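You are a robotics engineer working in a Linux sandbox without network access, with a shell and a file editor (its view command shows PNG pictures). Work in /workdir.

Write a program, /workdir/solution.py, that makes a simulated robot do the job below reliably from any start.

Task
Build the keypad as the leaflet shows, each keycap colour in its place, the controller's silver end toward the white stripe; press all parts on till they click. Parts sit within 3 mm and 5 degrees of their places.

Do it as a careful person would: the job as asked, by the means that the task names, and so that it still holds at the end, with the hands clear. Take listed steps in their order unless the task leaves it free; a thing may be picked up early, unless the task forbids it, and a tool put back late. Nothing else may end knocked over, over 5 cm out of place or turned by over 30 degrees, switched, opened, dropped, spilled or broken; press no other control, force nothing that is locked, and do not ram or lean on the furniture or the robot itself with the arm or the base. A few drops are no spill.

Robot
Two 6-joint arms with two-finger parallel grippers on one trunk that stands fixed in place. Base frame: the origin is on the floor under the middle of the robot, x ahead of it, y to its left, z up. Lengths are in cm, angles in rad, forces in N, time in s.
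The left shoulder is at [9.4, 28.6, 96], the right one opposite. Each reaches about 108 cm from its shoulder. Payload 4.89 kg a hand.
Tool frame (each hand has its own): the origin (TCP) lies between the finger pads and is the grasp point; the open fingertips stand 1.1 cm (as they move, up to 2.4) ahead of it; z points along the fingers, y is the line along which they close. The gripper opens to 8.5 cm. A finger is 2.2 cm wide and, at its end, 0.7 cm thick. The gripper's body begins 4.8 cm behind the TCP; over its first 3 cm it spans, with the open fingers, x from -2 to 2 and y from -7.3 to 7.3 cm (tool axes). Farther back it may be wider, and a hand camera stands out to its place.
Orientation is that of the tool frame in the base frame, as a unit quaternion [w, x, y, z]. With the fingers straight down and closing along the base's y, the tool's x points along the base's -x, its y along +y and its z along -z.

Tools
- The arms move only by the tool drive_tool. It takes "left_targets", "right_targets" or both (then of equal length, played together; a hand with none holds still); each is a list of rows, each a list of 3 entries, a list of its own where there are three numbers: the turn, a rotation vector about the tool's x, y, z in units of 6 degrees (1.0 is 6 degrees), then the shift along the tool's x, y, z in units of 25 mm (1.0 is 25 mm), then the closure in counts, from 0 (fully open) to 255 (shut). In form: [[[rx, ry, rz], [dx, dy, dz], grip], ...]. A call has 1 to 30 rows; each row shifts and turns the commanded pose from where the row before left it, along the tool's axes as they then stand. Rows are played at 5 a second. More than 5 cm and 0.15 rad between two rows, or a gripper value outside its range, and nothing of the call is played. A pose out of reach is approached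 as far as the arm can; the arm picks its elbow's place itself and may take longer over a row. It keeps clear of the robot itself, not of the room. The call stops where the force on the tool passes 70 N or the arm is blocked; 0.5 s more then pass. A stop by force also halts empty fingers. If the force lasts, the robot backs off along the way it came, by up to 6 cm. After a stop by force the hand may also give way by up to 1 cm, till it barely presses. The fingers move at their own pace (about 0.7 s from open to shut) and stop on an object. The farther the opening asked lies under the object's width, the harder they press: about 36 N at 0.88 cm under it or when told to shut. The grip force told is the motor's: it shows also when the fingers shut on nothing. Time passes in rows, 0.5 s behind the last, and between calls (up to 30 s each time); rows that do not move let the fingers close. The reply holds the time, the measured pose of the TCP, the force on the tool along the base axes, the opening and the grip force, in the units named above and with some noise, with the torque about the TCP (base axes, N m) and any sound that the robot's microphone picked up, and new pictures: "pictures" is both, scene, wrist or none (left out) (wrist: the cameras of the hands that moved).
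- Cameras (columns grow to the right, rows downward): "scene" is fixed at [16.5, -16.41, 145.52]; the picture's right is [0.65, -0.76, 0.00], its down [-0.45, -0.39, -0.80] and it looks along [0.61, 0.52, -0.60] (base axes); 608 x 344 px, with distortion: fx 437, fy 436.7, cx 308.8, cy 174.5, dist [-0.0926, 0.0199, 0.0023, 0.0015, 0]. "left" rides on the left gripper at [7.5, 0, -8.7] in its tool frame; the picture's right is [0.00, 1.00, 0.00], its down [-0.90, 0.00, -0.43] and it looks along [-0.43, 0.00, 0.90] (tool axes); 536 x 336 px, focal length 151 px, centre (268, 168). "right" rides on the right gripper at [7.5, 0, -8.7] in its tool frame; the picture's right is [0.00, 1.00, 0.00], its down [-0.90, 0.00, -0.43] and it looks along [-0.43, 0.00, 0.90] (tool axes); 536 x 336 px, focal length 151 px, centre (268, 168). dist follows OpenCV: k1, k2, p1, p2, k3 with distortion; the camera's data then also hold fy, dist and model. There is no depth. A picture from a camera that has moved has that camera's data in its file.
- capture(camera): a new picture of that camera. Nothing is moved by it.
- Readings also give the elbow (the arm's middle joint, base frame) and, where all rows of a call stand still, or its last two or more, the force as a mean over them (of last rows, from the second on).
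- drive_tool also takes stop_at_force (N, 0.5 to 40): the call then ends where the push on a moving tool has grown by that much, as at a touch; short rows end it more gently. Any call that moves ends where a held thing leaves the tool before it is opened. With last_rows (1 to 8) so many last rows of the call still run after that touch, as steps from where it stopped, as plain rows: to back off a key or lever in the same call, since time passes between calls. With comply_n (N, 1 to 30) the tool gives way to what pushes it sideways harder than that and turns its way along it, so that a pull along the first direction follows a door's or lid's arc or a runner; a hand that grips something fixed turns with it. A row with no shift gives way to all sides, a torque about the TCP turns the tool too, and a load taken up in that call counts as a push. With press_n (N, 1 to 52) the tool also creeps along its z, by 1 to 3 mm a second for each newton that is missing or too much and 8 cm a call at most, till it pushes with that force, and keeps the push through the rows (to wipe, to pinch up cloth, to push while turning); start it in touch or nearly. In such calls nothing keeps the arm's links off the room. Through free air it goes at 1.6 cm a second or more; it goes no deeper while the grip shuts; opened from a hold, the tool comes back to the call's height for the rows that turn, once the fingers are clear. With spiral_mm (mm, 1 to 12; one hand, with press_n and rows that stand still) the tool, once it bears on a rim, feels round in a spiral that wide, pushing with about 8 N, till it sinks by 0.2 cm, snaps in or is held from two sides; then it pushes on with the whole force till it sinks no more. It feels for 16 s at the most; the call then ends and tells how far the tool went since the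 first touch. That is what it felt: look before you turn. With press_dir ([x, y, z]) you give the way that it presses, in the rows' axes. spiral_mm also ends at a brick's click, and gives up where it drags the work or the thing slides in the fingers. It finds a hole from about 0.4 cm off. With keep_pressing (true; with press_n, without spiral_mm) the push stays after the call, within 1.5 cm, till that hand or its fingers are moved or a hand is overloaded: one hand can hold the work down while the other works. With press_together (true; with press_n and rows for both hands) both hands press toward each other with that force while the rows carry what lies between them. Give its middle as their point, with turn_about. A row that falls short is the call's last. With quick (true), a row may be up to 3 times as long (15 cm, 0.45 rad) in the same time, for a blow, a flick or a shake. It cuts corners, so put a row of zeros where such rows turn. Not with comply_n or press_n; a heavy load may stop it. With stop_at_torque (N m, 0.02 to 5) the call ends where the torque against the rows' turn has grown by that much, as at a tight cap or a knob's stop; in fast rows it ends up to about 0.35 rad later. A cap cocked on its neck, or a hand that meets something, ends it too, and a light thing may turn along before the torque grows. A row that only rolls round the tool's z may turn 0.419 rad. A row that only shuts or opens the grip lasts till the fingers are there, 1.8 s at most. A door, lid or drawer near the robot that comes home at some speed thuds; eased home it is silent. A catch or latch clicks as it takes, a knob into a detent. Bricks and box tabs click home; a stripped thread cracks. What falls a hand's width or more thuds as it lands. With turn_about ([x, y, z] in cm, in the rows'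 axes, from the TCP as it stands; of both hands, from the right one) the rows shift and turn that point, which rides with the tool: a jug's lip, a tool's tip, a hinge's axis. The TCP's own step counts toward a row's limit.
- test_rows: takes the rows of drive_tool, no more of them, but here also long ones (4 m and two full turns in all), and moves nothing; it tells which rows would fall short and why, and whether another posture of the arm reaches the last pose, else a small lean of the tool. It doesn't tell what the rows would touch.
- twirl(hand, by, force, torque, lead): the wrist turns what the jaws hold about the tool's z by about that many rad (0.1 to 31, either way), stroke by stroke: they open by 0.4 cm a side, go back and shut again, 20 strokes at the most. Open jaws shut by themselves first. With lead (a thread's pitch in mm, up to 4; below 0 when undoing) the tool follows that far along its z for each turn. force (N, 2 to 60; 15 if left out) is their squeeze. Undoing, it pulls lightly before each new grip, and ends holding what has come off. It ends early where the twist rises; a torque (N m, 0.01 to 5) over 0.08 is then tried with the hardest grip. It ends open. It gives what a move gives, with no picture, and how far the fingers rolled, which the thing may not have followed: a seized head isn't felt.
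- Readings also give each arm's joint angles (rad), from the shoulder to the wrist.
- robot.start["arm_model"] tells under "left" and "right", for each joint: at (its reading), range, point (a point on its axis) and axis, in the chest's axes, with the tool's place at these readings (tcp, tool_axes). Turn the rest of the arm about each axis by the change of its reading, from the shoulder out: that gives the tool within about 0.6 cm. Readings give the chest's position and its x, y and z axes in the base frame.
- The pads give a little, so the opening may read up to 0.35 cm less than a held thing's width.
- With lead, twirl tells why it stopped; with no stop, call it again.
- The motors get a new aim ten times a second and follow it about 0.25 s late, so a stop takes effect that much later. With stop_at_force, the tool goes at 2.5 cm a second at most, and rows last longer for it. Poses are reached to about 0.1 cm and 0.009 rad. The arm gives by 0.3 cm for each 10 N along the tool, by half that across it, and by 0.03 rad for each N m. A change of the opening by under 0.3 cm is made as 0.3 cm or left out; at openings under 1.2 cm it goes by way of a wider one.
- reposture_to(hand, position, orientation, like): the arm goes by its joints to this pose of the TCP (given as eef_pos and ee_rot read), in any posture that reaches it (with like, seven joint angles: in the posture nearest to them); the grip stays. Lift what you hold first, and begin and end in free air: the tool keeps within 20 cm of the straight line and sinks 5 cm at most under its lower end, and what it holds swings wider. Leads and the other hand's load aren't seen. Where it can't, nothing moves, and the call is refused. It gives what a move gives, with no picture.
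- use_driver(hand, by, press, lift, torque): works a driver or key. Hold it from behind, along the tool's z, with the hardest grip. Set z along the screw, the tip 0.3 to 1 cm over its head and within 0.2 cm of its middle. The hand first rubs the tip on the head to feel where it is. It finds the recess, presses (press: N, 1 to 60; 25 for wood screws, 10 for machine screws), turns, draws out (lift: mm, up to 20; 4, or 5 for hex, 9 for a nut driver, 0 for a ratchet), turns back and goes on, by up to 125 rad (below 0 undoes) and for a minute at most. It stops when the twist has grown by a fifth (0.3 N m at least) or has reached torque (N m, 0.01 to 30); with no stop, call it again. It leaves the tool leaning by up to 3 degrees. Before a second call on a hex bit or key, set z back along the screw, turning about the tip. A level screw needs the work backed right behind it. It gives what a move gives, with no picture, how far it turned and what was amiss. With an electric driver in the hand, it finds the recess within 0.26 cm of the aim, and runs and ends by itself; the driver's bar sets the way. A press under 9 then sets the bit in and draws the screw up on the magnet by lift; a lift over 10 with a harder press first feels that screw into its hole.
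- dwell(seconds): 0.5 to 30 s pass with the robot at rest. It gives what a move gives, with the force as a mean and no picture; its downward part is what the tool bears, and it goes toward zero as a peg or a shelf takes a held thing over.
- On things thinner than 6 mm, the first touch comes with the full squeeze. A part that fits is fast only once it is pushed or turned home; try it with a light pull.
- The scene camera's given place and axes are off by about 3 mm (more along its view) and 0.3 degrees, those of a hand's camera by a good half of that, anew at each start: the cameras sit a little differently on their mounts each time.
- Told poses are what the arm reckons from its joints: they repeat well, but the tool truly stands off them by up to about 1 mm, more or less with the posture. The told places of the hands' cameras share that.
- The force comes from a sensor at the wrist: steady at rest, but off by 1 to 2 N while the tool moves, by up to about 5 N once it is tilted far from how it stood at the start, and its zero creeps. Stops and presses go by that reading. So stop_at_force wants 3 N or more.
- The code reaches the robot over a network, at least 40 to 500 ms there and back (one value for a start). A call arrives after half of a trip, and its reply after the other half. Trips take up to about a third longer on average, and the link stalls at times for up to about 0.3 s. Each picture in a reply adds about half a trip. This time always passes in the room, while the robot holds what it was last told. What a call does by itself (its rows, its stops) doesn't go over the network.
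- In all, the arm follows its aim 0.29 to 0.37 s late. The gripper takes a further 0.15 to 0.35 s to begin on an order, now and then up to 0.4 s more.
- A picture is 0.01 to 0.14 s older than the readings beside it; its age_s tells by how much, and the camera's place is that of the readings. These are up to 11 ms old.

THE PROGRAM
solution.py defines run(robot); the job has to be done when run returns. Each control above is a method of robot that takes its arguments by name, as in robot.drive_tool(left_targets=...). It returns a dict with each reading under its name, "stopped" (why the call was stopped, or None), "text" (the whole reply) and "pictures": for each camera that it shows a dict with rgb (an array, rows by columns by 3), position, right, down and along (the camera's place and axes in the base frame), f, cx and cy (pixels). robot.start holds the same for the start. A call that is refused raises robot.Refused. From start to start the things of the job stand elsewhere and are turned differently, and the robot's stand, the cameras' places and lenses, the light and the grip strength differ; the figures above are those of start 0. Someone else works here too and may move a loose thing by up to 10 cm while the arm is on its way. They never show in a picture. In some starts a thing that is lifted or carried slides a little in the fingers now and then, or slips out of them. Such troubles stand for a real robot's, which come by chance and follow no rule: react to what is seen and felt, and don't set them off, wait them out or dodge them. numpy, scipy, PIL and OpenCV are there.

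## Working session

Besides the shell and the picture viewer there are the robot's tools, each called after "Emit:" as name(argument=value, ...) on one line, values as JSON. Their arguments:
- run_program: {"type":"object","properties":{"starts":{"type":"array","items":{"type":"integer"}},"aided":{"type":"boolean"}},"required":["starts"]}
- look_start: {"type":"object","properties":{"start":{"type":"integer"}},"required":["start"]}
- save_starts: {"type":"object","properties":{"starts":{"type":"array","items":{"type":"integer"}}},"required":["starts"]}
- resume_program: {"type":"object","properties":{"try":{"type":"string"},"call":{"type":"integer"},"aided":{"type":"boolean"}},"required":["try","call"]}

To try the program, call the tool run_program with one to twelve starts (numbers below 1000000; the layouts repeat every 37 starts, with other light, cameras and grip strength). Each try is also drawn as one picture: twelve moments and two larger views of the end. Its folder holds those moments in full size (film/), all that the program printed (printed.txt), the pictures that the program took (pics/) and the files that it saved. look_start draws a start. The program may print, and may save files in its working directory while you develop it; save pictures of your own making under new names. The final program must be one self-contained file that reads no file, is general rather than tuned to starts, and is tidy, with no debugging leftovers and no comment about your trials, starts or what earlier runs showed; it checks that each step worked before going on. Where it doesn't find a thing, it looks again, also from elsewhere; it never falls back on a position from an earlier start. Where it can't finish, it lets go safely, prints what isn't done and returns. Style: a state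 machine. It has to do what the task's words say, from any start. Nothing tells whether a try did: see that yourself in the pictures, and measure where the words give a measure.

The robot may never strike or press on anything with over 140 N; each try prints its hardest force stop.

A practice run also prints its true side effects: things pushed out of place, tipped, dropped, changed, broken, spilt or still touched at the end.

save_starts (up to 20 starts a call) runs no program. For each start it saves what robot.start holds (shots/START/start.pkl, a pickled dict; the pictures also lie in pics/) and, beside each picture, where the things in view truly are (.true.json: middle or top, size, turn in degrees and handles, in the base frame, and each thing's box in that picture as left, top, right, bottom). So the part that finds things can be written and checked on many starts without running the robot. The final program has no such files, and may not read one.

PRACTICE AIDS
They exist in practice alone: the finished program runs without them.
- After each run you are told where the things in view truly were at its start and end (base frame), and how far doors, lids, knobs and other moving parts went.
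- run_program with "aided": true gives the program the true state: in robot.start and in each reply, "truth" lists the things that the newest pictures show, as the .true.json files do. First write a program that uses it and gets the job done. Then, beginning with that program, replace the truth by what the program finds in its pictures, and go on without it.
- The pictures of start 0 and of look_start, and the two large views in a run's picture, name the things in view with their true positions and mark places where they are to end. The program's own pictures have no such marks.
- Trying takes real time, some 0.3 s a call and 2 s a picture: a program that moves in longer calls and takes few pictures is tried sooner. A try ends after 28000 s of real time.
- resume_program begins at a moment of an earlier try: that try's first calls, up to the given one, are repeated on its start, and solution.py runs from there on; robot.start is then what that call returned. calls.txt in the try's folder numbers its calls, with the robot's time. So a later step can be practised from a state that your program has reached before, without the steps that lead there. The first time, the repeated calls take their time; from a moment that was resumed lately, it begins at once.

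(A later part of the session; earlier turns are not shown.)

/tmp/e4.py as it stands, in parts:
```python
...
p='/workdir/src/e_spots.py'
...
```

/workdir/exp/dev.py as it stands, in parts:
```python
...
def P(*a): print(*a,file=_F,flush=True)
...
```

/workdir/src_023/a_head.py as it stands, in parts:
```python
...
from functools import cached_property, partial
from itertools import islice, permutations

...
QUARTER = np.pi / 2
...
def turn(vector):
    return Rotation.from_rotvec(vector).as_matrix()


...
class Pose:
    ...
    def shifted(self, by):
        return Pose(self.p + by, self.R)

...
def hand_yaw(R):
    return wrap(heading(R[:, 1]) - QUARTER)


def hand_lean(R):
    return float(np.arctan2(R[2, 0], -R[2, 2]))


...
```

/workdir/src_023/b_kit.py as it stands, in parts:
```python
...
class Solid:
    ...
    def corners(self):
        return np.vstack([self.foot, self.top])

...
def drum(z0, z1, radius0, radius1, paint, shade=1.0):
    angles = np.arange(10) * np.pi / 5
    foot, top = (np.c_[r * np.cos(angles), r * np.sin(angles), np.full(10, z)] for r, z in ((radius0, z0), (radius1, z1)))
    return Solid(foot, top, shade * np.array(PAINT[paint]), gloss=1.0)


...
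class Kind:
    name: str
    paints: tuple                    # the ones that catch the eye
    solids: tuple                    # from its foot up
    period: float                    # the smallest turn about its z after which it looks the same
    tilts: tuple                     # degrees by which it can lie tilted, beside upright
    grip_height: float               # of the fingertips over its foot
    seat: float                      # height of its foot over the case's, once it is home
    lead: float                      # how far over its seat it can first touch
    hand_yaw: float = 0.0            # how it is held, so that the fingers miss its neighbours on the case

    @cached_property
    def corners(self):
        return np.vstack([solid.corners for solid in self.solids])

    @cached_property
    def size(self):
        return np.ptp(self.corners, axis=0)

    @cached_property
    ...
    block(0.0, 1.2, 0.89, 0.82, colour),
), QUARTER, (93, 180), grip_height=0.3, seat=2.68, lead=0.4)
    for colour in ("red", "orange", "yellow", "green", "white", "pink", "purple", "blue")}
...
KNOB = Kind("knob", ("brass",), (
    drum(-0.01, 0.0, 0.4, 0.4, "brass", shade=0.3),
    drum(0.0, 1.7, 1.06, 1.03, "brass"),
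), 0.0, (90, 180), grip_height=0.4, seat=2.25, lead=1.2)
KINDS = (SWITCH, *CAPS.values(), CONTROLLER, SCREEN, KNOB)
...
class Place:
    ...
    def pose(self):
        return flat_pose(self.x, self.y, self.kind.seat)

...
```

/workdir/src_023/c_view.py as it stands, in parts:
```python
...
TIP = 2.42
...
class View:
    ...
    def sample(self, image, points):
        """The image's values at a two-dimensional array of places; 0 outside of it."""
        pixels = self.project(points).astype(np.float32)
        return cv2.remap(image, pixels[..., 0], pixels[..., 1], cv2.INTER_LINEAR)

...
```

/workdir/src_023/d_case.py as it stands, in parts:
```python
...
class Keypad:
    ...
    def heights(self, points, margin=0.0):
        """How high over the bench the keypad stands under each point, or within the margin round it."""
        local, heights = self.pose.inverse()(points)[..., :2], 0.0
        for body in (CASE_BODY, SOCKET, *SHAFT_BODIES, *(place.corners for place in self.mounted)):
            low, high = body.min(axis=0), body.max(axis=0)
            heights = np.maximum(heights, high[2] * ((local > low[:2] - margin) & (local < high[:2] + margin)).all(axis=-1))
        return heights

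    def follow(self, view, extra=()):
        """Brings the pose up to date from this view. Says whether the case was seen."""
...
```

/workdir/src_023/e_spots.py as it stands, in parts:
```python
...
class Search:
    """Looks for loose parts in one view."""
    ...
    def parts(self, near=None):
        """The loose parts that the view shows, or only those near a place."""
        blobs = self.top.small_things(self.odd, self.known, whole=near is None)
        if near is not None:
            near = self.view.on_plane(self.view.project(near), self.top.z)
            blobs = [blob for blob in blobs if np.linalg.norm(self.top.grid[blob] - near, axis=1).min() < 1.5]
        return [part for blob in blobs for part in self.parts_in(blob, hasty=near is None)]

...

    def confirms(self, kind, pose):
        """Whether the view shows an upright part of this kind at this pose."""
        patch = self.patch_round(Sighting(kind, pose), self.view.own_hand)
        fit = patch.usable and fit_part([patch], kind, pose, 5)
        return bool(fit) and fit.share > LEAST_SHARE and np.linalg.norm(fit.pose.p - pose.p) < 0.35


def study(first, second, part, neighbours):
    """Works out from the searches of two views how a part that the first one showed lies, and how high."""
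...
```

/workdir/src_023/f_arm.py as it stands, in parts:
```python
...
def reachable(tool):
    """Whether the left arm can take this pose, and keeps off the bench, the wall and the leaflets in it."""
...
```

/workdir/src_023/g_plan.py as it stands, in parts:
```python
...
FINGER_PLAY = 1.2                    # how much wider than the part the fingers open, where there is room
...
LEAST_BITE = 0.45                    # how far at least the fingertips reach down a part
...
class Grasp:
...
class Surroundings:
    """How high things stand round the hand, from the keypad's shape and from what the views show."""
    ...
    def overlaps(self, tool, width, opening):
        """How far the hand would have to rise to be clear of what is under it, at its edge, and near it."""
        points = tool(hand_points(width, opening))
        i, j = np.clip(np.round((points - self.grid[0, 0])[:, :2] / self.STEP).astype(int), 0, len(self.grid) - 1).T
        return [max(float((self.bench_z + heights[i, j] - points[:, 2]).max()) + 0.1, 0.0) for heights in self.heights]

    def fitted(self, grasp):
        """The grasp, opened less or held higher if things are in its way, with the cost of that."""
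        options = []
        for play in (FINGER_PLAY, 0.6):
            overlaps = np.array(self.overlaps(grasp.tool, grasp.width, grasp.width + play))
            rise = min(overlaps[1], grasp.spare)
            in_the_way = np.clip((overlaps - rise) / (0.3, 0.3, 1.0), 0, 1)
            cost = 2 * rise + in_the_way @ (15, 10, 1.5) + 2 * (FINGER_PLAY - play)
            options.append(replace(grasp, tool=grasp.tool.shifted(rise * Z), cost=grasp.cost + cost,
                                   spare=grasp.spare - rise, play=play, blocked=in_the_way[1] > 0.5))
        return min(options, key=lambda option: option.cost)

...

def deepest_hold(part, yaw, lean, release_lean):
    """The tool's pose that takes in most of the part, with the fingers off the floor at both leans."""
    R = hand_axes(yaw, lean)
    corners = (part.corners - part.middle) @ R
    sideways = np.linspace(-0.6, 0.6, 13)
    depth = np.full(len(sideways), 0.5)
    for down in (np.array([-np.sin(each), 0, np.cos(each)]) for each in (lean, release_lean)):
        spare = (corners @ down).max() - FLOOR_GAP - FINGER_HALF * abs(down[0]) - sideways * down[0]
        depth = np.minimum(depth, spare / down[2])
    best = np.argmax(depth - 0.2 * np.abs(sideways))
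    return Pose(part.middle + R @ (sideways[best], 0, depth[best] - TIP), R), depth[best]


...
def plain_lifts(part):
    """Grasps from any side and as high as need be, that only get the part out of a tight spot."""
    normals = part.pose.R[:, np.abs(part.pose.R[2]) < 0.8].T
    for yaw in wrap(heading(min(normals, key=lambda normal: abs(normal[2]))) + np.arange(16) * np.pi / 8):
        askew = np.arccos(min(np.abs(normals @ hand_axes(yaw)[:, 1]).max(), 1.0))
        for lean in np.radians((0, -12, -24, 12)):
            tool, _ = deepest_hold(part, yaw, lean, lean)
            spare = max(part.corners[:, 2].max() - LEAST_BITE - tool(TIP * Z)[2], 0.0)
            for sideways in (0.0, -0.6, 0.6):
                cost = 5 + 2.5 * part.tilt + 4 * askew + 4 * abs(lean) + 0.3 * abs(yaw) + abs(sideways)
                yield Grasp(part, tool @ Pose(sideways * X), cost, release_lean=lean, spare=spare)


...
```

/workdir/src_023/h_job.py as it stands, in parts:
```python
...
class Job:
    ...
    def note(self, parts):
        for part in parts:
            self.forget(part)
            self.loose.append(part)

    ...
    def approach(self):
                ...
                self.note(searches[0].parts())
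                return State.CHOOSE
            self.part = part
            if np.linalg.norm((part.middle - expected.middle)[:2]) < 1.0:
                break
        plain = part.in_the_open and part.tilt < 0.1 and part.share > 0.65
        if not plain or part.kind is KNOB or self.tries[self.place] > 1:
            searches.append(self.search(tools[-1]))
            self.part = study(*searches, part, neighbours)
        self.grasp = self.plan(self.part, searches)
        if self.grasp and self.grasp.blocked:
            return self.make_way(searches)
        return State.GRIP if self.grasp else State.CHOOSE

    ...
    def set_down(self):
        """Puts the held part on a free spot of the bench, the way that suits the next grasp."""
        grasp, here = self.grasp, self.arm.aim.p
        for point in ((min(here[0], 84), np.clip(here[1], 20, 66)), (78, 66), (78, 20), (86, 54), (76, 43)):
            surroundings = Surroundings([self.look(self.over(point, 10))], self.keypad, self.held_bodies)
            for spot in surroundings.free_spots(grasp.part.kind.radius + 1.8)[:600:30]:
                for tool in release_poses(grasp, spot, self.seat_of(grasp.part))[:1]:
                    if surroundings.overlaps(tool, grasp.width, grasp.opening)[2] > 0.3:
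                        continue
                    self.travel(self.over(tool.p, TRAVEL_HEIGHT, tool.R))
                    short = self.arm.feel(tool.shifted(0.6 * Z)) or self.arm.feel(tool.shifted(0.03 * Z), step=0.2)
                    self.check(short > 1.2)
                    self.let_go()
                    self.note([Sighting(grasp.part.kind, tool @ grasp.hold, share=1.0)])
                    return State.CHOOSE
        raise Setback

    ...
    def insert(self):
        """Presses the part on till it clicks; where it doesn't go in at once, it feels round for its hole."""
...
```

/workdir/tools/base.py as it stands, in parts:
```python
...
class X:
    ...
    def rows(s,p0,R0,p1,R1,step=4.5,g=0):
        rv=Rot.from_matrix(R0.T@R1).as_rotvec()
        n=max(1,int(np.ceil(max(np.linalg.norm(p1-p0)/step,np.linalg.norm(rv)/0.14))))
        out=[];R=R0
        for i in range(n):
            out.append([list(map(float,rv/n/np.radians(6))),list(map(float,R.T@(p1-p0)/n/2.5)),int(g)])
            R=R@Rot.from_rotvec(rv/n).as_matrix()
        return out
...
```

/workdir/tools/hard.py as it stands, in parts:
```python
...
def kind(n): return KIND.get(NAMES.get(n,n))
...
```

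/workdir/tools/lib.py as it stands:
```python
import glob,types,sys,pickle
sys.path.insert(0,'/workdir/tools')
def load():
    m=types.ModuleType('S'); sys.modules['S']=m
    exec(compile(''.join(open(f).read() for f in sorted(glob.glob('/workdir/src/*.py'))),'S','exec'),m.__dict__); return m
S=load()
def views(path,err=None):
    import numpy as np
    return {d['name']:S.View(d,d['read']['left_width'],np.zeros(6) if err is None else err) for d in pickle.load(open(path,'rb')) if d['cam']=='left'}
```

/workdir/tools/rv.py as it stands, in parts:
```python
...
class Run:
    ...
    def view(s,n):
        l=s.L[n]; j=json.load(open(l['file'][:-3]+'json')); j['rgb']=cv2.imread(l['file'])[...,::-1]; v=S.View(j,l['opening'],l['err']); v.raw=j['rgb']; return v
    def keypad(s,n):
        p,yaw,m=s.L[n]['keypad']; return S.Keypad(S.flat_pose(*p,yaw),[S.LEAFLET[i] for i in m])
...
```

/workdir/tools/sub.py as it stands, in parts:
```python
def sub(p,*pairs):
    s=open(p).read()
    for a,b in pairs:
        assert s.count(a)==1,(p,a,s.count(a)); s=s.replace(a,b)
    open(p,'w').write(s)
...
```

View /workdir/v/a.png

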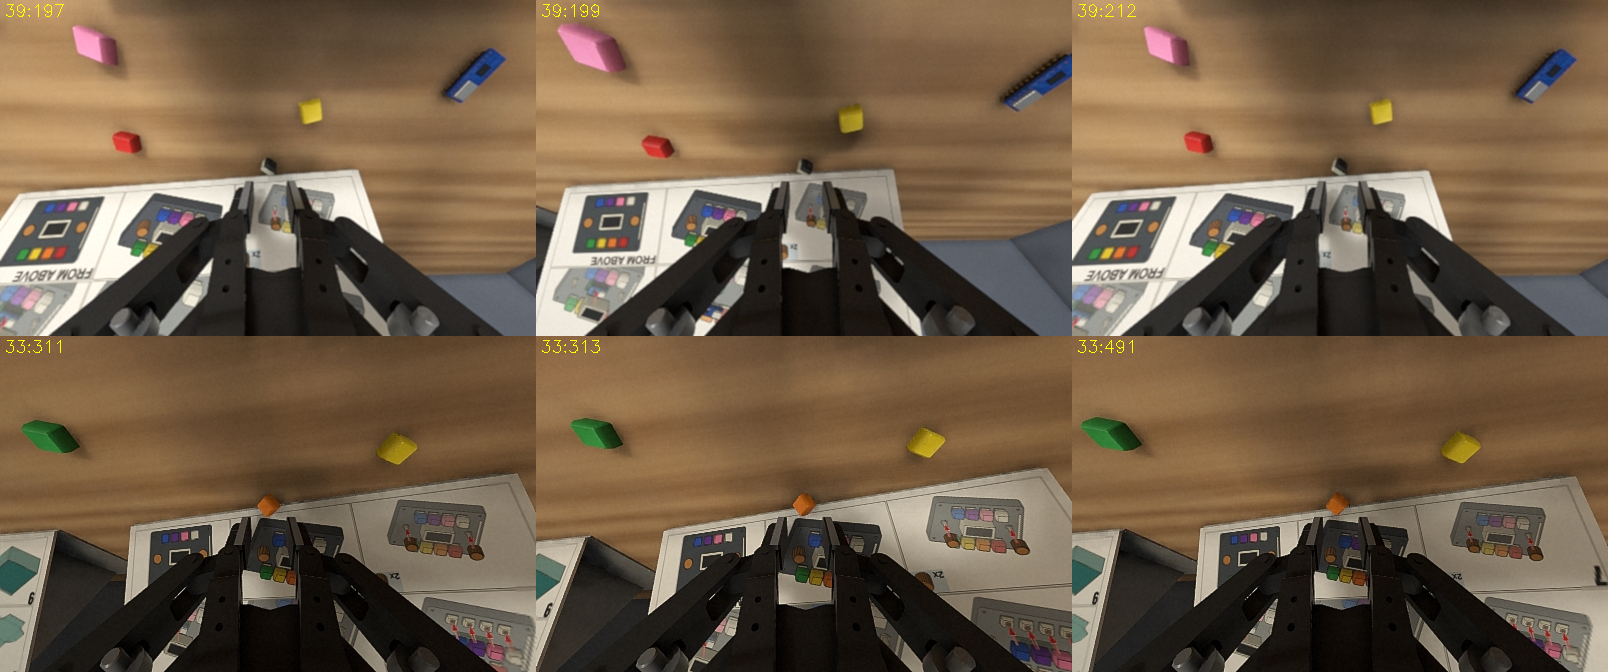

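```bash
cd /workdir/tools && cat sub.py rp.py
cat > /tmp/e.py <<'E'
import sys; sys.path.insert(0,'/workdir/tools')
from sub import *
sub('g_plan','''        """How far the hand would have to rise to be clear of what is under it, at its edge, and near it."""
''','''        """How far each of the hand's points would have to rise to be clear of what is under it, next to it, and near it."""
''')
sub('g_plan','''        return [max(float((self.bench_z + heights[i, j] - points[:, 2]).max()) + 0.1, 0.0) for heights in self.heights]
''','''        return np.maximum([self.bench_z + heights[i, j] - points[:, 2] + 0.1 for heights in self.heights], 0.0)
''')
sub('g_plan','''            overlaps = np.array(self.overlaps(grasp.tool, grasp.width, grasp.width + play))
            rise = min(overlaps[1], grasp.spare)
            in_the_way = np.clip((overlaps - rise) / (0.3, 0.3, 1.0), 0, 1)
            cost = 2 * rise + in_the_way @ (15, 10, 1.5) + 2 * (FINGER_PLAY - play)
''','''            overlaps = self.overlaps(grasp.tool, grasp.width, grasp.width + play)
            rise = min(overlaps[1].max(), grasp.spare)
            in_the_way = np.clip((overlaps.max(axis=1) - rise) / (0.3, 0.3, 1.0), 0, 1)
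            cost = 2 * rise + in_the_way @ (8, 10, 1.5) + 60 * np.mean(overlaps[0] > rise + 0.2) + 2 * (FINGER_PLAY - play)
''')
sub('h_job','''grasp.width, grasp.opening)[2] > 0.3:''','''grasp.width, grasp.opening).max() > 0.3:''')
E
python /tmp/e.py; export OMP_NUM_THREADS=1 OPENBLAS_NUM_THREADS=1; python rp.py 023_start39 197,199 switch 99.05,40.46,74.7;  python rp.py 023_start33 311,313 "orange keycap" 102.1,28.15,74.6
```

```text
def sub(p,*pairs):
    s=open(p).read()
    for a,b in pairs:
        assert s.count(a)==1,(p,a,s.count(a)); s=s.replace(a,b)
    open(p,'w').write(s)
def between(p,a,b,new):
    s=open(p).read(); assert s.count(a)==1,(p,a); i=s.index(a); j=s.index(b,i) if b else len(s); open(p,'w').write(s[:i]+new+s[j:])
"""rp.py run n1[,n2] kind x y z : replays an approach, draws the fit, the height map and the fingers"""
from rv import *
def replay(R,ns,kind,near,draw=True):
    ss=[]
    for n in ns:
        v=R.view(n); k=R.keypad(n); k.follow(v); ss.append(S.Search(v,k))
    near=np.array(near,float); P=[p for p in ss[0].parts(near)]; print(ns,[(p.kind.name,p.middle,round(np.degrees(p.tilt)),round(p.share,2),p.in_the_open,p.raised) for p in P])
    A=P; P=[p for p in P if kind in p.kind.name]; ims=[]; p=g=None
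    if P:
        p=min(P,key=lambda p:np.linalg.norm(p.middle-near))
        if len(ss)>1: p=S.study(*ss,p,[q for q in A if q is not p]); print('  study',p.middle,round(np.degrees(p.tilt)),round(p.share,2),p.raised)
        U=S.Surroundings([s.view for s in ss],k,[p.corners]); t=time.time(); place=[q for q in S.LEAFLET if q.kind is p.kind][0]
        g=S.plan_grasp(p,k.pose@place.pose,U); print(f'  grasp direct {g.direct} yaw {np.degrees(S.hand_yaw(g.tool.R)):.0f} lean {np.degrees(S.hand_lean(g.tool.R)):.0f}>{np.degrees(g.release_lean):.0f} cost {g.cost:.1f} tip {g.tool(S.TIP*S.Z)} play {g.play} spare {g.spare:.2f} {time.time()-t:.2f}s')
    T=[t for t in R.truth(ns[0]) or [] if np.linalg.norm(near-t['centre'])<2.5]; print('  truth',[(t['name'],t['centre'],t['tilt']) for t in T])
    for s in ss:
        v=s.view; im=v.raw.copy(); im[s.known]=im[s.known]*0.55; c=v.project(near).round().astype(int); im=crop(v,near,30,im,300)
        if p:
            for so in p.kind.solids:
                q=(v.project(p.pose(so.corners))-c+30.5)*5
                cv2.polylines(im,[cv2.convexHull(q.astype(np.int32))],True,(255,0,255),1)
        ims.append(im)
    if len(ims)<2: ims.append(ims[0]*0)
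    h=np.zeros((300,300,3),np.uint8)
    if g:
        i,j=((p.middle-U.grid[0,0])[:2]/U.STEP).round().astype(int); H=np.pad(U.heights[1],25)[i:i+50,j:j+50]
        h=cv2.resize(np.repeat((H*60).astype(np.uint8)[...,None],3,2),(300,300),interpolation=cv2.INTER_NEAREST); f=lambda q:(((q-U.grid[i,j])[:,:2]/U.STEP+25.5)*6)[:,::-1].astype(np.int32)
        cv2.polylines(h,[cv2.convexHull(f(p.corners))],True,(255,0,255),1); pts=S.hand_points(g.width,g.opening)
        for q in f(g.tool(pts[pts[:,2]>2])): cv2.circle(h,tuple(map(int,q)),2,(0,255,0),-1)
    return ims+[h]
if __name__=='__main__':
    a=sys.argv[1:]; ims=[]
    while a: ims+=replay(Run(a[0]),list(map(int,a[1].split(','))),a[2],a[3].split(',')); a=a[4:]
    sheet(ims,6)
[197, 199] [('switch', array([99.  , 40.46, 74.7 ]), 102, 0.85, True, np.False_)]
  study [99.05 40.46 74.7 ] 102 0.85 False
  grasp direct False yaw -56 lean -16>-34 cost 33.4 tip [99.43 39.89 74.48] play 1.2 spare 0.00 0.05s
  truth [('key switch', [98.9, 40.5, 74.8], 102)]
[311, 313] [('orange keycap', array([102.14,  28.11,  74.59]), 0, np.float64(0.49), np.False_, np.False_)]
  study [102.11  28.15  74.59] 0 0.65 False
  grasp direct False yaw 30 lean -25>-25 cost 29.6 tip [102.68  28.47  74.6 ] play 1.2 spare 0.00 0.03s
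  truth [('orange keycap', [101.7, 28.1, 75.1], 48)]Traceback (most recent call last):
  File "/tmp/e.py", line 3, in <module>
    sub('g_plan','''        """How far the hand would have to rise to be clear of what is under it, at its edge, and near it."""
    ~~~^^^^^^^^^^^^^^^^^^^^^^^^^^^^^^^^^^^^^^^^^^^^^^^^^^^^^^^^^^^^^^^^^^^^^^^^^^^^^^^^^^^^^^^^^^^^^^^^^^^^^^^^^^^^^^^^^^^^^^^^^
    ''','''        """How far each of the hand's points would have to rise to be clear of what is under it, next to it, and near it."""
    ^^^^^^^^^^^^^^^^^^^^^^^^^^^^^^^^^^^^^^^^^^^^^^^^^^^^^^^^^^^^^^^^^^^^^^^^^^^^^^^^^^^^^^^^^^^^^^^^^^^^^^^^^^^^^^^^^^^^^^^^^^^^^^^^^^^
    ''')
    ^^^^
  File "/workdir/tools/sub.py", line 2, in sub
    s=open(p).read()
      ~~~~^^^
FileNotFoundError: [Errno 2] No such file or directory: 'g_plan'
```

```bash
cd /workdir/tools && cat > /tmp/e.py <<'E'
import sys; sys.path.insert(0,'/workdir/tools')
from sub import *
G='/workdir/src/g_plan.py'; H='/workdir/src/h_job.py'
sub(G,('''        """How far the hand would have to rise to be clear of what is under it, at its edge, and near it."""
''','''        """How far each point of the hand would have to rise to clear what is under it, next to it, and near it."""
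'''),('''        return [max(float((self.bench_z + heights[i, j] - points[:, 2]).max()) + 0.1, 0.0) for heights in self.heights]
''','''        return np.maximum([self.bench_z + heights[i, j] - points[:, 2] + 0.1 for heights in self.heights], 0.0)
'''),('''            overlaps = np.array(self.overlaps(grasp.tool, grasp.width, grasp.width + play))
            rise = min(overlaps[1], grasp.spare)
            in_the_way = np.clip((overlaps - rise) / (0.3, 0.3, 1.0), 0, 1)
            cost = 2 * rise + in_the_way @ (15, 10, 1.5) + 2 * (FINGER_PLAY - play)
''','''            overlaps = self.overlaps(grasp.tool, grasp.width, grasp.width + play)
            rise = min(overlaps[1].max(), grasp.spare)
            in_the_way = np.clip((overlaps.max(axis=1) - rise) / (0.3, 0.3, 1.0), 0, 1)
            cost = (2 * rise + in_the_way @ (10, 10, 1.5) + 60 * np.mean(overlaps[0] > rise + 0.2)
                    + 2 * (FINGER_PLAY - play))
'''))
sub(H,('''grasp.width, grasp.opening)[2] > 0.3:''','''grasp.width, grasp.opening).max() > 0.3:'''))
E
python /tmp/e.py; export OMP_NUM_THREADS=1 OPENBLAS_NUM_THREADS=1; python rp.py 023_start39 197,199 switch 99.05,40.46,74.7 023_start33 311,313 "orange keycap" 102.1,28.15,74.6
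```

```text
[197, 199] [('switch', array([99.  , 40.46, 74.7 ]), 102, 0.85, True, np.False_)]
  study [99.05 40.46 74.7 ] 102 0.85 False
  grasp direct False yaw -56 lean -7>31 cost 37.1 tip [98.8  40.83 74.24] play 0.6 spare 0.00 0.05s
  truth [('key switch', [98.9, 40.5, 74.8], 102)]
[311, 313] [('orange keycap', array([102.14,  28.11,  74.59]), 0, np.float64(0.49), np.False_, np.False_)]
  study [102.11  28.15  74.59] 0 0.65 False
  grasp direct False yaw 30 lean -34>-34 cost 38.0 tip [102.64  28.45  74.76] play 0.6 spare 0.00 0.03s
  truth [('orange keycap', [101.7, 28.1, 75.1], 48)]
```

View /workdir/v/a.png

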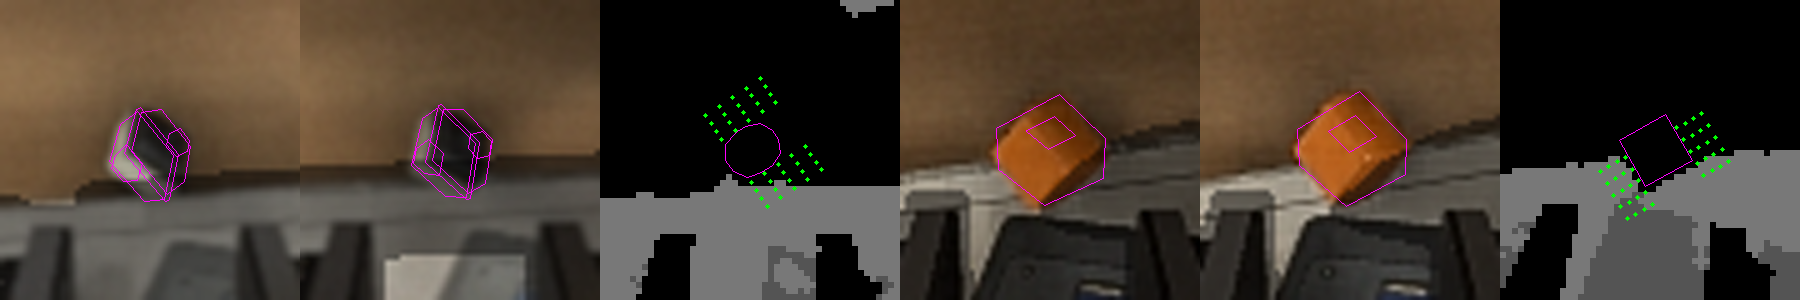

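```bash
cd /workdir/tools && export OMP_NUM_THREADS=1 OPENBLAS_NUM_THREADS=1; cat > k5.py <<'E'
from rv import *
def go(R,ns,kind,near):
    ss=[]
    for n in ns:
        v=R.view(n); k=R.keypad(n); k.follow(v); ss.append(S.Search(v,k))
    near=np.array(near,float); P=ss[0].parts(near); p=S.study(*ss,P[0],[])
    U=S.Surroundings([s.view for s in ss],k,[p.corners]); rows=[]
    for g in S.plain_lifts(p):
        if abs(S.hand_yaw(g.tool.R))<0.5:
            f=U.fitted(g); o=U.overlaps(f.tool,f.width,f.opening)
            rows.append(f"yaw {np.degrees(S.hand_yaw(g.tool.R)):.0f} lean {np.degrees(S.hand_lean(g.tool.R)):.0f} base {g.cost:.1f} cost {f.cost:.1f} reach {S.reachable(g.tool)} {S.reachable(g.tool.shifted(4*S.Z))} tip {g.tool(S.TIP*S.Z)} spare {g.spare:.2f} ov {o.max(axis=1)} {np.mean(o[0]>.2):.2f}")
    print('\n'.join(rows))
go(Run('023_start39'),(197,199),'switch',(99.05,40.46,74.7))
E
python k5.py
```

```text
yaw -11 lean 0 base 12.6 cost 38.1 reach False False tip [99.05 40.46 74.2 ] spare 0.83 ov [1. 1. 1.] 0.04
yaw -11 lean 0 base 13.2 cost 42.4 reach False False tip [99.64 40.35 74.2 ] spare 0.83 ov [1. 1. 1.] 0.10
yaw -11 lean 0 base 13.2 cost 14.7 reach False False tip [98.46 40.58 74.2 ] spare 0.83 ov [0.   0.   1.84] 0.00
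yaw -11 lean -12 base 13.5 cost 42.4 reach True True tip [99.73 40.33 74.34] spare 0.70 ov [0.89 0.89 1.  ] 0.10
yaw -11 lean -12 base 14.1 cost 49.0 reach True True tip [100.3   40.22  74.46] spare 0.70 ov [0.88 0.88 0.99] 0.20
yaw -11 lean -12 base 14.1 cost 40.0 reach True True tip [99.15 40.44 74.21] spare 0.70 ov [0.9  0.9  1.01] 0.05
yaw -11 lean -24 base 14.3 cost 42.8 reach True True tip [99.76 40.33 74.56] spare 0.48 ov [0.78 0.78 1.  ] 0.10
yaw -11 lean -24 base 14.9 cost 49.4 reach True True tip [100.29  40.22  74.8 ] spare 0.48 ov [0.76 0.76 0.98] 0.20
yaw -11 lean -24 base 14.9 cost 40.4 reach True True tip [99.22 40.43 74.31] spare 0.48 ov [0.8  0.8  1.02] 0.05
yaw -11 lean 12 base 13.5 cost 15.0 reach False False tip [98.37 40.6  74.34] spare 0.70 ov [0.   0.   1.93] 0.00
yaw -11 lean 12 base 14.1 cost 37.7 reach False False tip [98.95 40.48 74.21] spare 0.70 ov [0.36 1.36 1.36] 0.01
yaw -11 lean 12 base 14.1 cost 14.1 reach False False tip [97.79 40.71 74.46] spare 0.70 ov [0. 0. 0.] 0.00
yaw 12 lean 0 base 11.3 cost 35.2 reach False False tip [99.05 40.46 74.2 ] spare 0.83 ov [1. 1. 1.] 0.01
yaw 12 lean 0 base 11.9 cost 39.5 reach False False tip [99.64 40.58 74.2 ] spare 0.83 ov [1. 1. 1.] 0.07
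yaw 12 lean 0 base 11.9 cost 13.4 reach False False tip [98.46 40.34 74.2 ] spare 0.83 ov [0.   0.   1.84] 0.00
yaw 12 lean -12 base 12.1 cost 41.0 reach True True tip [99.72 40.6  74.34] spare 0.70 ov [0.89 1.   1.  ] 0.10
yaw 12 lean -12 base 12.7 cost 49.1 reach True True tip [100.3   40.72  74.46] spare 0.70 ov [0.88 0.99 0.99] 0.23
yaw 12 lean -12 base 12.7 cost 37.1 reach True True tip [99.15 40.48 74.21] spare 0.70 ov [0.9  1.01 1.01] 0.03
yaw 12 lean -24 base 13.0 cost 41.4 reach True True tip [99.75 40.61 74.56] spare 0.48 ov [0.78 1.   1.  ] 0.10
yaw 12 lean -24 base 13.6 cost 48.7 reach True True tip [100.29  40.72  74.8 ] spare 0.48 ov [0.76 0.98 0.98] 0.21
yaw 12 lean -24 base 13.6 cost 37.5 reach True True tip [99.22 40.5  74.31] spare 0.48 ov [0.8  1.02 1.02] 0.03
yaw 12 lean 12 base 12.1 cost 12.1 reach False False tip [98.37 40.33 74.34] spare 0.70 ov [0. 0. 0.] 0.00
yaw 12 lean 12 base 12.7 cost 36.4 reach False False tip [98.95 40.44 74.21] spare 0.70 ov [1.36 1.36 1.36] 0.01
yaw 12 lean 12 base 12.7 cost 12.7 reach False False tip [97.8  40.21 74.46] spare 0.70 ov [0. 0. 0.] 0.00
```

```bash
cd /workdir/tools && cat > /tmp/e.py <<'E'
import sys; sys.path.insert(0,'/workdir/tools')
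from sub import *
G='/workdir/src/g_plan.py'; H='/workdir/src/h_job.py'; K='/workdir/src/b_kit.py'; E='/workdir/src/e_spots.py'
sub(G,('''def deepest_hold(part, yaw, lean, release_lean):
''','''def deepest_hold(part, yaw, lean, release_lean, sideways=np.linspace(-0.6, 0.6, 13)):
'''),('''    sideways = np.linspace(-0.6, 0.6, 13)
    depth''','''    depth'''),
('''        for lean in np.radians((0, -12, -24, 12)):
            tool, _ = deepest_hold(part, yaw, lean, lean)
            spare = max(part.corners[:, 2].max() - LEAST_BITE - tool(TIP * Z)[2], 0.0)
            for sideways in (0.0, -0.6, 0.6):
                cost = 5 + 2.5 * part.tilt + 4 * askew + 4 * abs(lean) + 0.3 * abs(yaw) + abs(sideways)
                yield Grasp(part, tool @ Pose(sideways * X), cost, release_lean=lean, spare=spare)
''','''        for lean, sideways in product(np.radians((0, -12, -24, 12)), (0.0, -0.7, 0.7)):
            tool, _ = deepest_hold(part, yaw, lean, lean, np.array([sideways]))
            spare = max(part.corners[:, 2].max() - LEAST_BITE - tool(TIP * Z)[2], 0.0)
            cost = 5 + 2.5 * part.tilt + 4 * askew + 4 * abs(lean) + 0.3 * abs(yaw) + abs(sideways)
            yield Grasp(part, tool, cost, release_lean=lean, spare=spare)
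'''))
sub('/workdir/src/a_head.py',('islice, permutations','islice, permutations, product'))
sub(K,('''    hand_yaw: float = 0.0            # how it is held, so that the fingers miss its neighbours on the case
''','''    hand_yaw: float = 0.0            # how it is held, so that the fingers miss its neighbours on the case
    hollow: bool = False             # whether only the hole in its foot tells its ends apart
'''),('seat=2.68, lead=0.4)','seat=2.68, lead=0.4, hollow=True)'),('seat=2.25, lead=1.2)','seat=2.25, lead=1.2, hollow=True)'),
('drum(-0.01, 0.0, 0.4, 0.4, "brass", shade=0.3)','drum(-0.01, 0.0, 0.33, 0.33, "brass", shade=0.15)'))
sub(E,('''    def confirms(self, kind, pose):''','''    def right_end_up(self, part):
        """A hollow part that stands on an end, turned over if need be: its foot is up if the view shows the hole."""
        if not part.kind.hollow or part.raised or abs(part.pose.R[2, 2]) < 0.99:
            return part
        ring = np.array([turn(angle * Z) @ X for angle in np.arange(12) * np.pi / 6])
        hole, face = self.view.sample(self.view.brightness, part.middle + part.kind.middle + [0.12 * ring, 0.62 * ring])
        if (hole.mean() < 0.8 * np.median(face)) == (part.tilt > QUARTER):
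            return part
        return replace(part, pose=part.pose @ Pose(2 * part.kind.middle, turn(np.pi * X)))

    def confirms(self, kind, pose):'''))
sub(H,('''            self.part = study(*searches, part, neighbours)
''','''            self.part = study(*searches, part, neighbours)
        self.part = searches[0].right_end_up(self.part)
'''))
sub('/workdir/tools/rp.py',('''        U=S.Surroundings(''','''        p=ss[0].right_end_up(p); print('  end',round(np.degrees(p.tilt)),p.middle)
        U=S.Surroundings('''))
E
python /tmp/e.py; export OMP_NUM_THREADS=1 OPENBLAS_NUM_THREADS=1; python rp.py 023_start39 197,199 switch 99.05,40.46,74.7 023_start33 311,313 "orange keycap" 102.1,28.15,74.6 023_start39 635,637 knob 67.16,37.41,74.8 023_start39 607,609 knob 84.78,20.53,74.8
```

```text
[197, 199] [('switch', array([99.  , 40.46, 74.7 ]), 102, 0.85, True, np.False_)]
  study [99.05 40.46 74.7 ] 102 0.85 False
  end 102 [99.05 40.46 74.7 ]
  grasp direct False yaw 12 lean -24>-24 cost 13.7 tip [98.36 40.32 74.56] play 1.2 spare 0.48 0.05s
  truth [('key switch', [98.9, 40.5, 74.8], 102)]
[311, 313] [('orange keycap', array([102.14,  28.11,  74.59]), 0, np.float64(0.49), np.False_, np.False_)]
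  study [102.11  28.15  74.59] 0 0.65 False
  end 0 [102.11  28.15  74.59]
  grasp direct False yaw 7 lean -24>-24 cost 31.5 tip [101.35  28.05  74.73] play 1.2 spare 0.00 0.03s
  truth [('orange keycap', [101.7, 28.1, 75.1], 48)]
[635, 637] [('knob', array([67.18, 37.38, 74.81]), 0, 0.89, True, np.False_)]
  study [67.16 37.41 74.81] 0 0.87 False
  end 180 [67.16 37.41 74.8 ]
  grasp direct False yaw 18 lean -34>56 cost 8.3 tip [67.08 37.39 74.75] play 1.2 spare 0.00 0.07s
  truth []
[607, 609] [('knob', array([84.82, 20.57, 74.81]), 0, 0.88, True, np.False_)]
  study [84.78 20.53 74.81] 0 0.84 False
  end 0 [84.78 20.53 74.81]
  grasp direct True yaw 1 lean 0>0 cost 0.3 tip [84.78 20.53 74.35] play 1.2 spare 0.00 0.05s
  truth []
```

View /workdir/v/a.png

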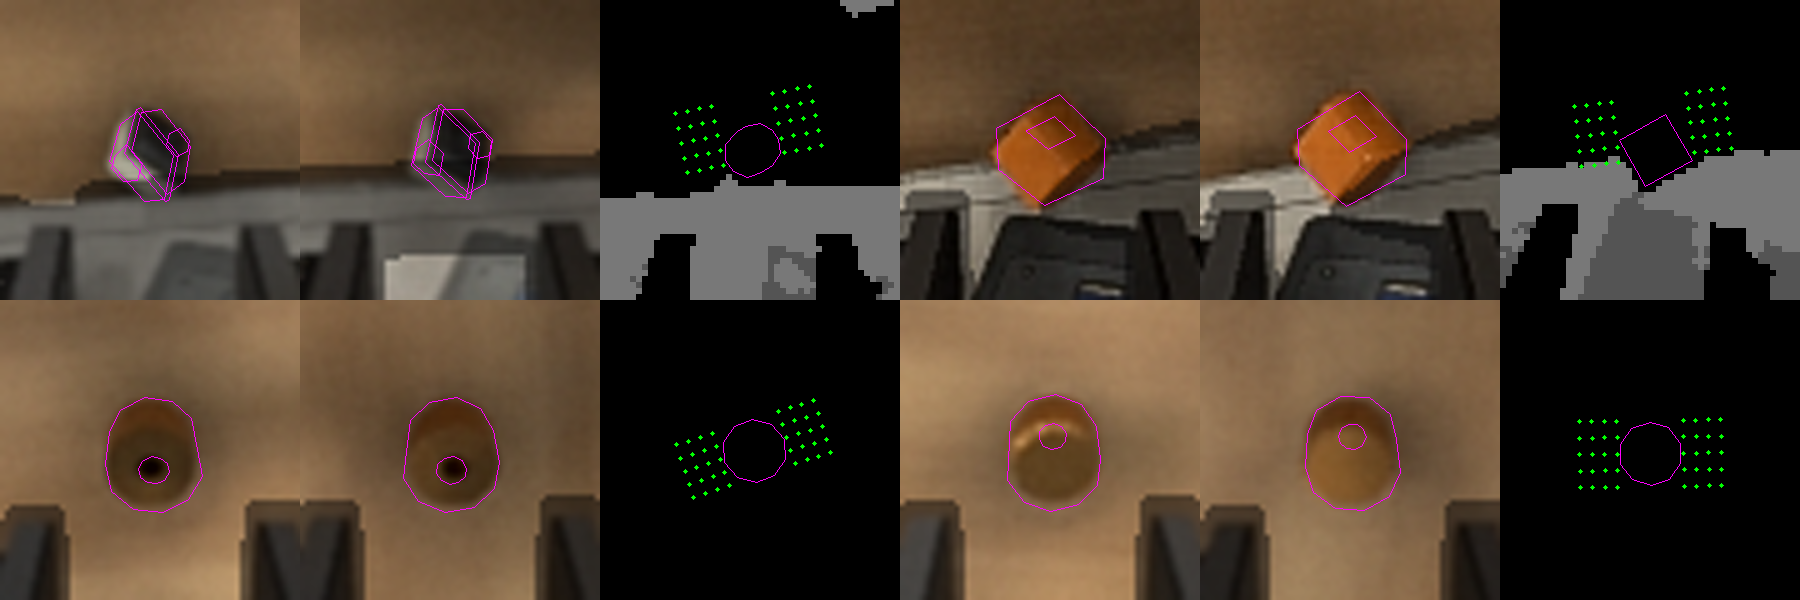

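```bash
cd /workdir/tools && for s in 35 42 32 73; do python odd.py 023_start$s 150 45 | sed -e 's/err\[[^]]*\]t[0-9]* //g'; done
```

```text
== 023_start35 The keypad is built. calls 832 cpu 130 {'set_down': 25} 
25 switch [78.69 69.78 74.89] t0 s0.84 D y16 l0>0 c0.1 DROP seat [72.82 39.6]
36 switch [72.91 39.58 76.81] t4 s0.87 RAISED R y17 l0>0 c5.4
68 switch [84.97 71.49 74.89] t0 s0.59 D y-43 l0>0 c0.2 p7:0.12 p27:-0.01*
162 switch [85.65 13.86 74.89] t0 s0.90 D y35 l0>0 c0.2 DROP seat [80.04 31.29]
173 switch [79.63 31.43 76.41] t88 s0.85 RAISED R y8 l0>0 c10.5
188 switch [79.65 23.81 74.75] t102 s0.81 R y105 l56>-34 c5.0
252 yellow [94.09 16.94 74.61] t0 s0.89 R y-16 l-7>-7 c2.8
284 green [93.24 12.8 74.61] t0 s0.86 R y-7 l-7>-7 c2.8
297 green [80.46 20.16 74.61] t0 s0.90 D y1 l0>0 c0.0 DROP rim [75.15 41.95]
310 green [75.09 45.82 74.85] t93 s0.92 R y88 l12>12 c12.5
325 green [65.48 45.08 74.85] t93 s0.91 R y21 l56>-34 c4.4
359 white [96.38 23.04 74.61] t0 s0.93 R y38 l-7>-7 c2.9
389 pink [88.95 25.19 74.61] t0 s0.93 D y35 l0>0 c0.2 DROP near [68. 18.85]
400 pink [66.31 20.13 74.85] t93 s0.85 R y39 l11>11 c9.2
415 pink [65.48 9.23 74.85] t93 s0.90 R y0 l-34>56 c4.2
480 controller [63.92 54. 74.59] t0 s0.93 D y-5 l0>0 c0.0 DROP tray [71.1 55.86]
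491 controller [63.8 52.98 74.59] t180 s0.84 R y6 l56>-34 c9.1 <touch>
506 controller [66.09 64.85 74.92] t90 s0.63 R y7 l56>-34 c4.0 <touch>
539 screen [93.02 64.51 74.96] t0 s0.82 D y-21 l0>0 c0.4 DROP rim [78.5 41.6]
550 screen [82.18 44.86 74.94] t180 s0.81 R y54 l2>2 c10.6
565 screen [84.76 56.93 74.94] t180 s0.78 R y-0 l2>2 c10.4
580 screen [80.84 67.94 74.94] t180 s0.71 R y-0 l2>2 c10.4
595 screen [73.55 72.58 74.94] t180 s0.68 R y0 l2>2 c10.4
610 screen [67.25 70.95 74.94] t180 s0.69 R y0 l56>-34 c9.2
625 screen [67.19 77.9 75.48] t90 s0.77 R y1 l47>-34 c4.4
663 knob [91.99 49.6 74.86] t0 s0.82 D y3 l0>0 c0.0 DROP seat [71.41 36.02]
694 knob [62.6 37.88 75.] t90 s0.82 R y-15 l47>-34 c4.5
709 knob [64.84 46.37 74.83] t180 s0.90 R y-14 l56>-34 c8.3
724 knob [65.39 52.46 75.] t90 s0.85 R y91 l-34>56 c4.1
739 knob [65.1 58.38 74.83] t180 s0.86 R y-12 l56>-34 c8.3 <touch>
754 knob [65.52 65.23 75.] t90 s0.72 R y92 l-34>56 c4.1
769 knob [65.56 71.68 74.86] t0 s0.76 D y5 l0>0 c0.0 DROP near [74.2 52.11]
782 knob [71.6 51.61 76.3] t90 s0.94 RAISED R y-90 l0>0 c9.4
797 knob [65.23 51.65 75.] t90 s0.83 R y-90 l-34>56 c4.1 <touch>
== 023_start42 The keypad is built. calls 842 cpu 172 {'set_down': 22, 'set_down!': 1, 'push_home': 1} 
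25 switch [80.02 42.46 74.87] t0 s0.87 D y11 l0>0 c0.3 DROP keypad [76.7 34.97]
54 switch [90.25 42.04 74.87] t0 s0.79 D y10 l0>0 c0.3 DROP near [78.04 16.55]
65 switch [79.64 34.01 76.7] t133 s0.52 RAISED R y44 l0>0 c14.5
80 switch [69.54 24.85 74.73] t102 s0.85 R y-11 l47>-20 c4.9
144 switch [68.96 67.78 74.87] t0 s0.90 D y41 l0>0 c0.5 DROP seat [85.27 28.08]
155 switch [83.79 28.93 76.69] t59 s0.79 RAISED R y4 l0>0 c8.1
170 switch [83.95 45.24 74.73] t102 s0.82 R y1 l-34>56 c4.5
185 switch [80.47 41.99 74.73] t102 s0.86 R y83 l-16>51 c5.2
202 switch [83.42 50.89 74.73] t102 s0.79 R y-84 l-34>33 c5.6 <touch>
219 switch [83.62 45.06 74.73] t102 s0.83 R y91 l56>-34 c5.0 <touch>
234 switch [85.45 61.14 74.73] t102 s0.80 R y-4 l2>-28 c5.9
251 switch [81.57 65.64 74.74] t72 s0.78 R y-89 l56>-16 c3.7
300 switch [73.51 11.47 74.73] t102 s0.71 R y-1 l-34>56 c4.5
332 switch [63.28 63.57 74.87] t0 s0.87 D y-2 l0>0 c0.3 DROP rim [88. 27.38]
343 switch [90.9 22.24 74.74] t72 s0.83 R y81 l2>39 c6.2
358 switch [83.32 21.99 74.73] t102 s0.78 R y-88 l-25>42 c5.6
424 yellow [66.02 41.5 74.59] t0 s0.92 D y-5 l0>0 c0.3 DROP keypad [82.87 32.13]
435 yellow [82.71 32.39 76.71] t7 s0.95 RAISED R y4 l0>0 c7.7
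501 pink [98.42 25.39 74.59] t0 s0.89 R y4 l-7>-7 c2.8
549 blue [63.99 10.42 74.59] t0 s0.93 D y-37 l0>0 c0.5 DROP path [79. 29.07]
560 blue [80.21 27.18 76.55] t5 s0.94 RAISED R y-15 l0>0 c8.3 narrow
594 controller [86.42 54.57 74.57] t0 s0.85 D y15 l0>0 c0.4 DROP near [93.79 35.56]
605 controller [94.75 40.69 74.57] t180 s0.86 R y-20 l2>2 c10.6
620 controller [85.27 52.1 74.57] t180 s0.83 R y88 l56>-34 c9.5 <slip> !set_down(check w1.8)
634 controller [86.33 71.27 74.9] t90 s0.27 R y-70 l-16>56 c5.4
667 screen [65.94 33.81 74.94] t0 s0.94 D y29 l0>0 c0.2 DROP near [92.07 21.5]
678 screen [95.42 18.97 74.92] t180 s0.83 R y-65 l-7>-7 c10.7
693 screen [76.99 17.16 74.92] t180 s0.85 R y-0 l2>2 c10.4
708 screen [70.25 18.77 74.92] t180 s0.78 R y90 l56>-34 c9.7
723 screen [67.2 30.4 75.46] t90 s0.91 R y-0 l56>-34 c3.5
755 knob [91.43 36.14 74.84] t0 s0.81 D y4 l0>0 c0.3 DROP near [94.84 22.46]
768 knob [92.87 23.62 74.84] t0 s0.80 D y-18 l0>0 c1.9 p7:0.04 p27:-0.66 p36:-0.06*
791 knob [94.71 22.5 74.84] t0 s0.88 D y-1 l0>0 c0.3 DROP tray [73.4 51.69]
804 knob [73.29 51.81 76.33] t10 s0.85 RAISED R y33 l0>0 c5.8
== 023_start32 The keypad is built. calls 806 cpu 181 {'set_down': 17, 'survey': 10, 'grip!': 4} 
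25 switch [90.62 32.13 74.84] t0 s0.82 D y8 l0>0 c0.3 DROP keypad [74.91 34.85]
101 switch [89.46 40.97 74.84] t0 s0.70 D y1 l0>0 c0.3 DROP near [94.61 31.74]
129 switch [93.54 30.22 74.7] t102 s0.85 R y29 l-7>56 c6.5
144 switch [81.7 15.91 74.79] t35 s0.77 D y-92 l35>0 c0.8 DROP seat [75.19 39.03]
157 switch [69.69 30.83 74.7] t102 s0.81 R y-15 l-34>56 c4.6 <touch>
172 switch [64.89 30.59 74.7] t102 s0.76 R y-3 l-34>56 c4.5
206 switch [63.71 44.39 74.84] t0 s0.79 D y-42 l0>0 c0.5 DROP rim [72.89 33.58] .
221 switch [62.29 34.46 74.71] t72 s0.85 R y44 l-25>47 c3.6
253 switch [60.81 32.73 74.77] t140 s0.78 R y10 l-34>56 c6.1
268 switch [63.29 47.32 74.7] t102 s0.80 R y-0 l-34>56 c4.5 <touch>
283 switch [64.13 55.66 74.84] t0 s0.79 D y1 l0>0 c0.3 DROP near [72.49 26.]
296 switch [73.53 23.36 74.79] t35 s0.79 R y6 l-7>28 c2.7
344 orange [66.99 24.46 74.56] t0 s0.93 D y23 l0>0 c0.4 DROP path [76.17 33.02]
355 orange [79.92 27.39 74.8] t93 s0.90 R y-1 l20>20 c7.7
370 orange [71.4 21.24 74.8] t93 s0.88 R y1 l-34>56 c4.2
417 green [82.33 26.51 74.56] t0 s0.92 D y-34 l0>0 c0.5 DROP near [94.31 31.43]
428 green [101.09 32.64 74.56] t0 s0.76 R y4 l-16>-16 c29.3 <touch> !grip(check w3.0)
437 green [101.08 32.6 74.56] t0 s0.78 R y3 l-16>-16 c31.8 <touch> !grip(check w3.0)
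446 green [101.08 32.63 74.56] t0 s0.79 R y4 l-16>-16 c34.3 <touch> !grip(check w3.0) .. .. .. ..
473 green [101.07 32.62 74.56] t0 s0.72 R y-64 l-24>-24 c35.4 <touch> !grip(check w3.48)
482 green NOT THERE [101.15 32.6 74.56] .
488 green [100.85 32.62 74.8] t93 s0.85 R y-3 l-34>53 c11.7 <touch>
502 green [83.92 25.51 74.53] t180 s0.91 R y-1 l-34>53 c9.0 <touch>
517 green [73.05 17.09 74.8] t93 s0.87 R y91 l-34>56 c4.7
595 blue [95.18 43.31 74.56] t0 s0.94 D y21 l0>0 c0.4 DROP near [68. 34.99]
606 blue [67.24 35.7 75.16] t69 s0.90 RAISED R y-46 l12>12 c12.4
621 blue [66.13 29.03 74.8] t93 s0.91 R y82 l-34>56 c4.6
653 controller [62.25 61.92 74.54] t0 s0.90 D y38 l0>0 c0.5 DROP path [77.02 40.38]
664 controller [78.16 38.98 76.63] t10 s0.74 RAISED R y3 l0>0 c7.9
696 screen [65.58 38.57 74.91] t0 s0.88 D y-20 l0>0 c0.1 DROP rim [72.71 36.8]
707 screen [65.79 36.05 76.33] t90 s0.83 R y-36 l56>-34 c3.4
758 knob [78.39 21.51 74.81] t0 s0.86 D y5 l0>0 c0.3 DROP tray [76.42 52.86]
771 knob [75.87 52.71 76.01] t10 s0.84 RAISED R y-15 l0>0 c5.8
== 023_start73 The keypad is built. calls 746 cpu 155 {'set_down': 15, 'survey': 12, 'grip!': 1} 
25 switch [74.48 57.81 75.48] t6 s0.93 RAISED R y-8 l0>0 c6.5
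40 switch [76.13 65.31 74.81] t0 s0.79 D y-2 l0>0 c0.1 DROP seat [76.09 29.43]
70 switch [72.15 16.2 74.81] t0 s0.82 D y17 l0>0 c0.2 DROP near [68. 65.35]
98 switch [74.94 71.02 74.81] t0 s0.85 D y33 l0>0 c0.3 DROP near [68. 50.12]
109 switch [66.02 70.21 74.67] t102 s0.81 R y-44 l-34>56 c4.7
124 switch [63.98 73.53 74.67] t102 s0.80 R y-1 l-34>56 c4.5
141 switch [63.4 56.7 74.67] t102 s0.82 R y-1 l-34>56 c4.5
175 switch [69.88 50.3 74.67] t102 s0.75 R y1 l47>-20 c5.8 <touch>
240 switch [84.27 26.03 74.74] t140 s0.78 R y42 l0>0 c13.5
255 switch [74.06 22.04 74.67] t102 s0.86 R y79 l-34>56 c4.9 <touch>
270 switch [70.65 19. 74.67] t102 s0.80 R y-90 l56>-34 c5.0 <touch>
287 switch [69.31 19.79 74.67] t102 s0.77 R y4 l47>-20 c4.8 <touch>
369 yellow [63.21 5.72 74.53] t0 s0.93 D y38 l0>0 c0.3 DROP tray [76.31 59.11]
380 yellow [81.21 63.71 74.77] t93 s0.89 R y6 l20>-34 c6.7
429 white [94.01 36.2 74.53] t0 s0.93 D y-37 l0>0 c0.3 DROP tray [79.26 54.34]
440 white [79.24 54.2 75.85] t9 s0.96 RAISED R y-31 l0>0 c6.1
489 purple [61.86 14.65 74.53] t0 s0.93 D y-40 l0>0 c0.3 DROP path [72.94 32.23]
500 purple [73.54 37.58 76.86] t89 s0.93 RAISED R y-8 l0>0 c10.9
515 purple [66.62 25.33 74.77] t93 s0.94 R y-1 l-34>56 c4.2
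563 controller [63.66 49.39 74.51] t0 s0.92 R y34 l2>2 c2.8
594 screen [67.76 63.96 74.88] t0 s0.94 D y54 l0>0 c0.5 DROP seat [76.04 34.53] .. .. .. .. .. ..
633 screen [75.78 34.33 76.91] t4 s0.24 RAISED R y64 l0>0 c5.7
669 knob [78.89 17.58 74.78] t0 s0.84 D y1 l0>0 c0.1 !grip(grip w0.99)
681 knob [84.27 23.01 74.78] t0 s0.89 D y-2 l0>0 c0.1 DROP tray [72.07 56.88]
694 knob NOT THERE [78.89 17.58 74.78]
713 knob [65.12 55.48 74.78] t0 s0.87 D y4 l0>0 c0.1 DROP near [69.53 42.41]
```

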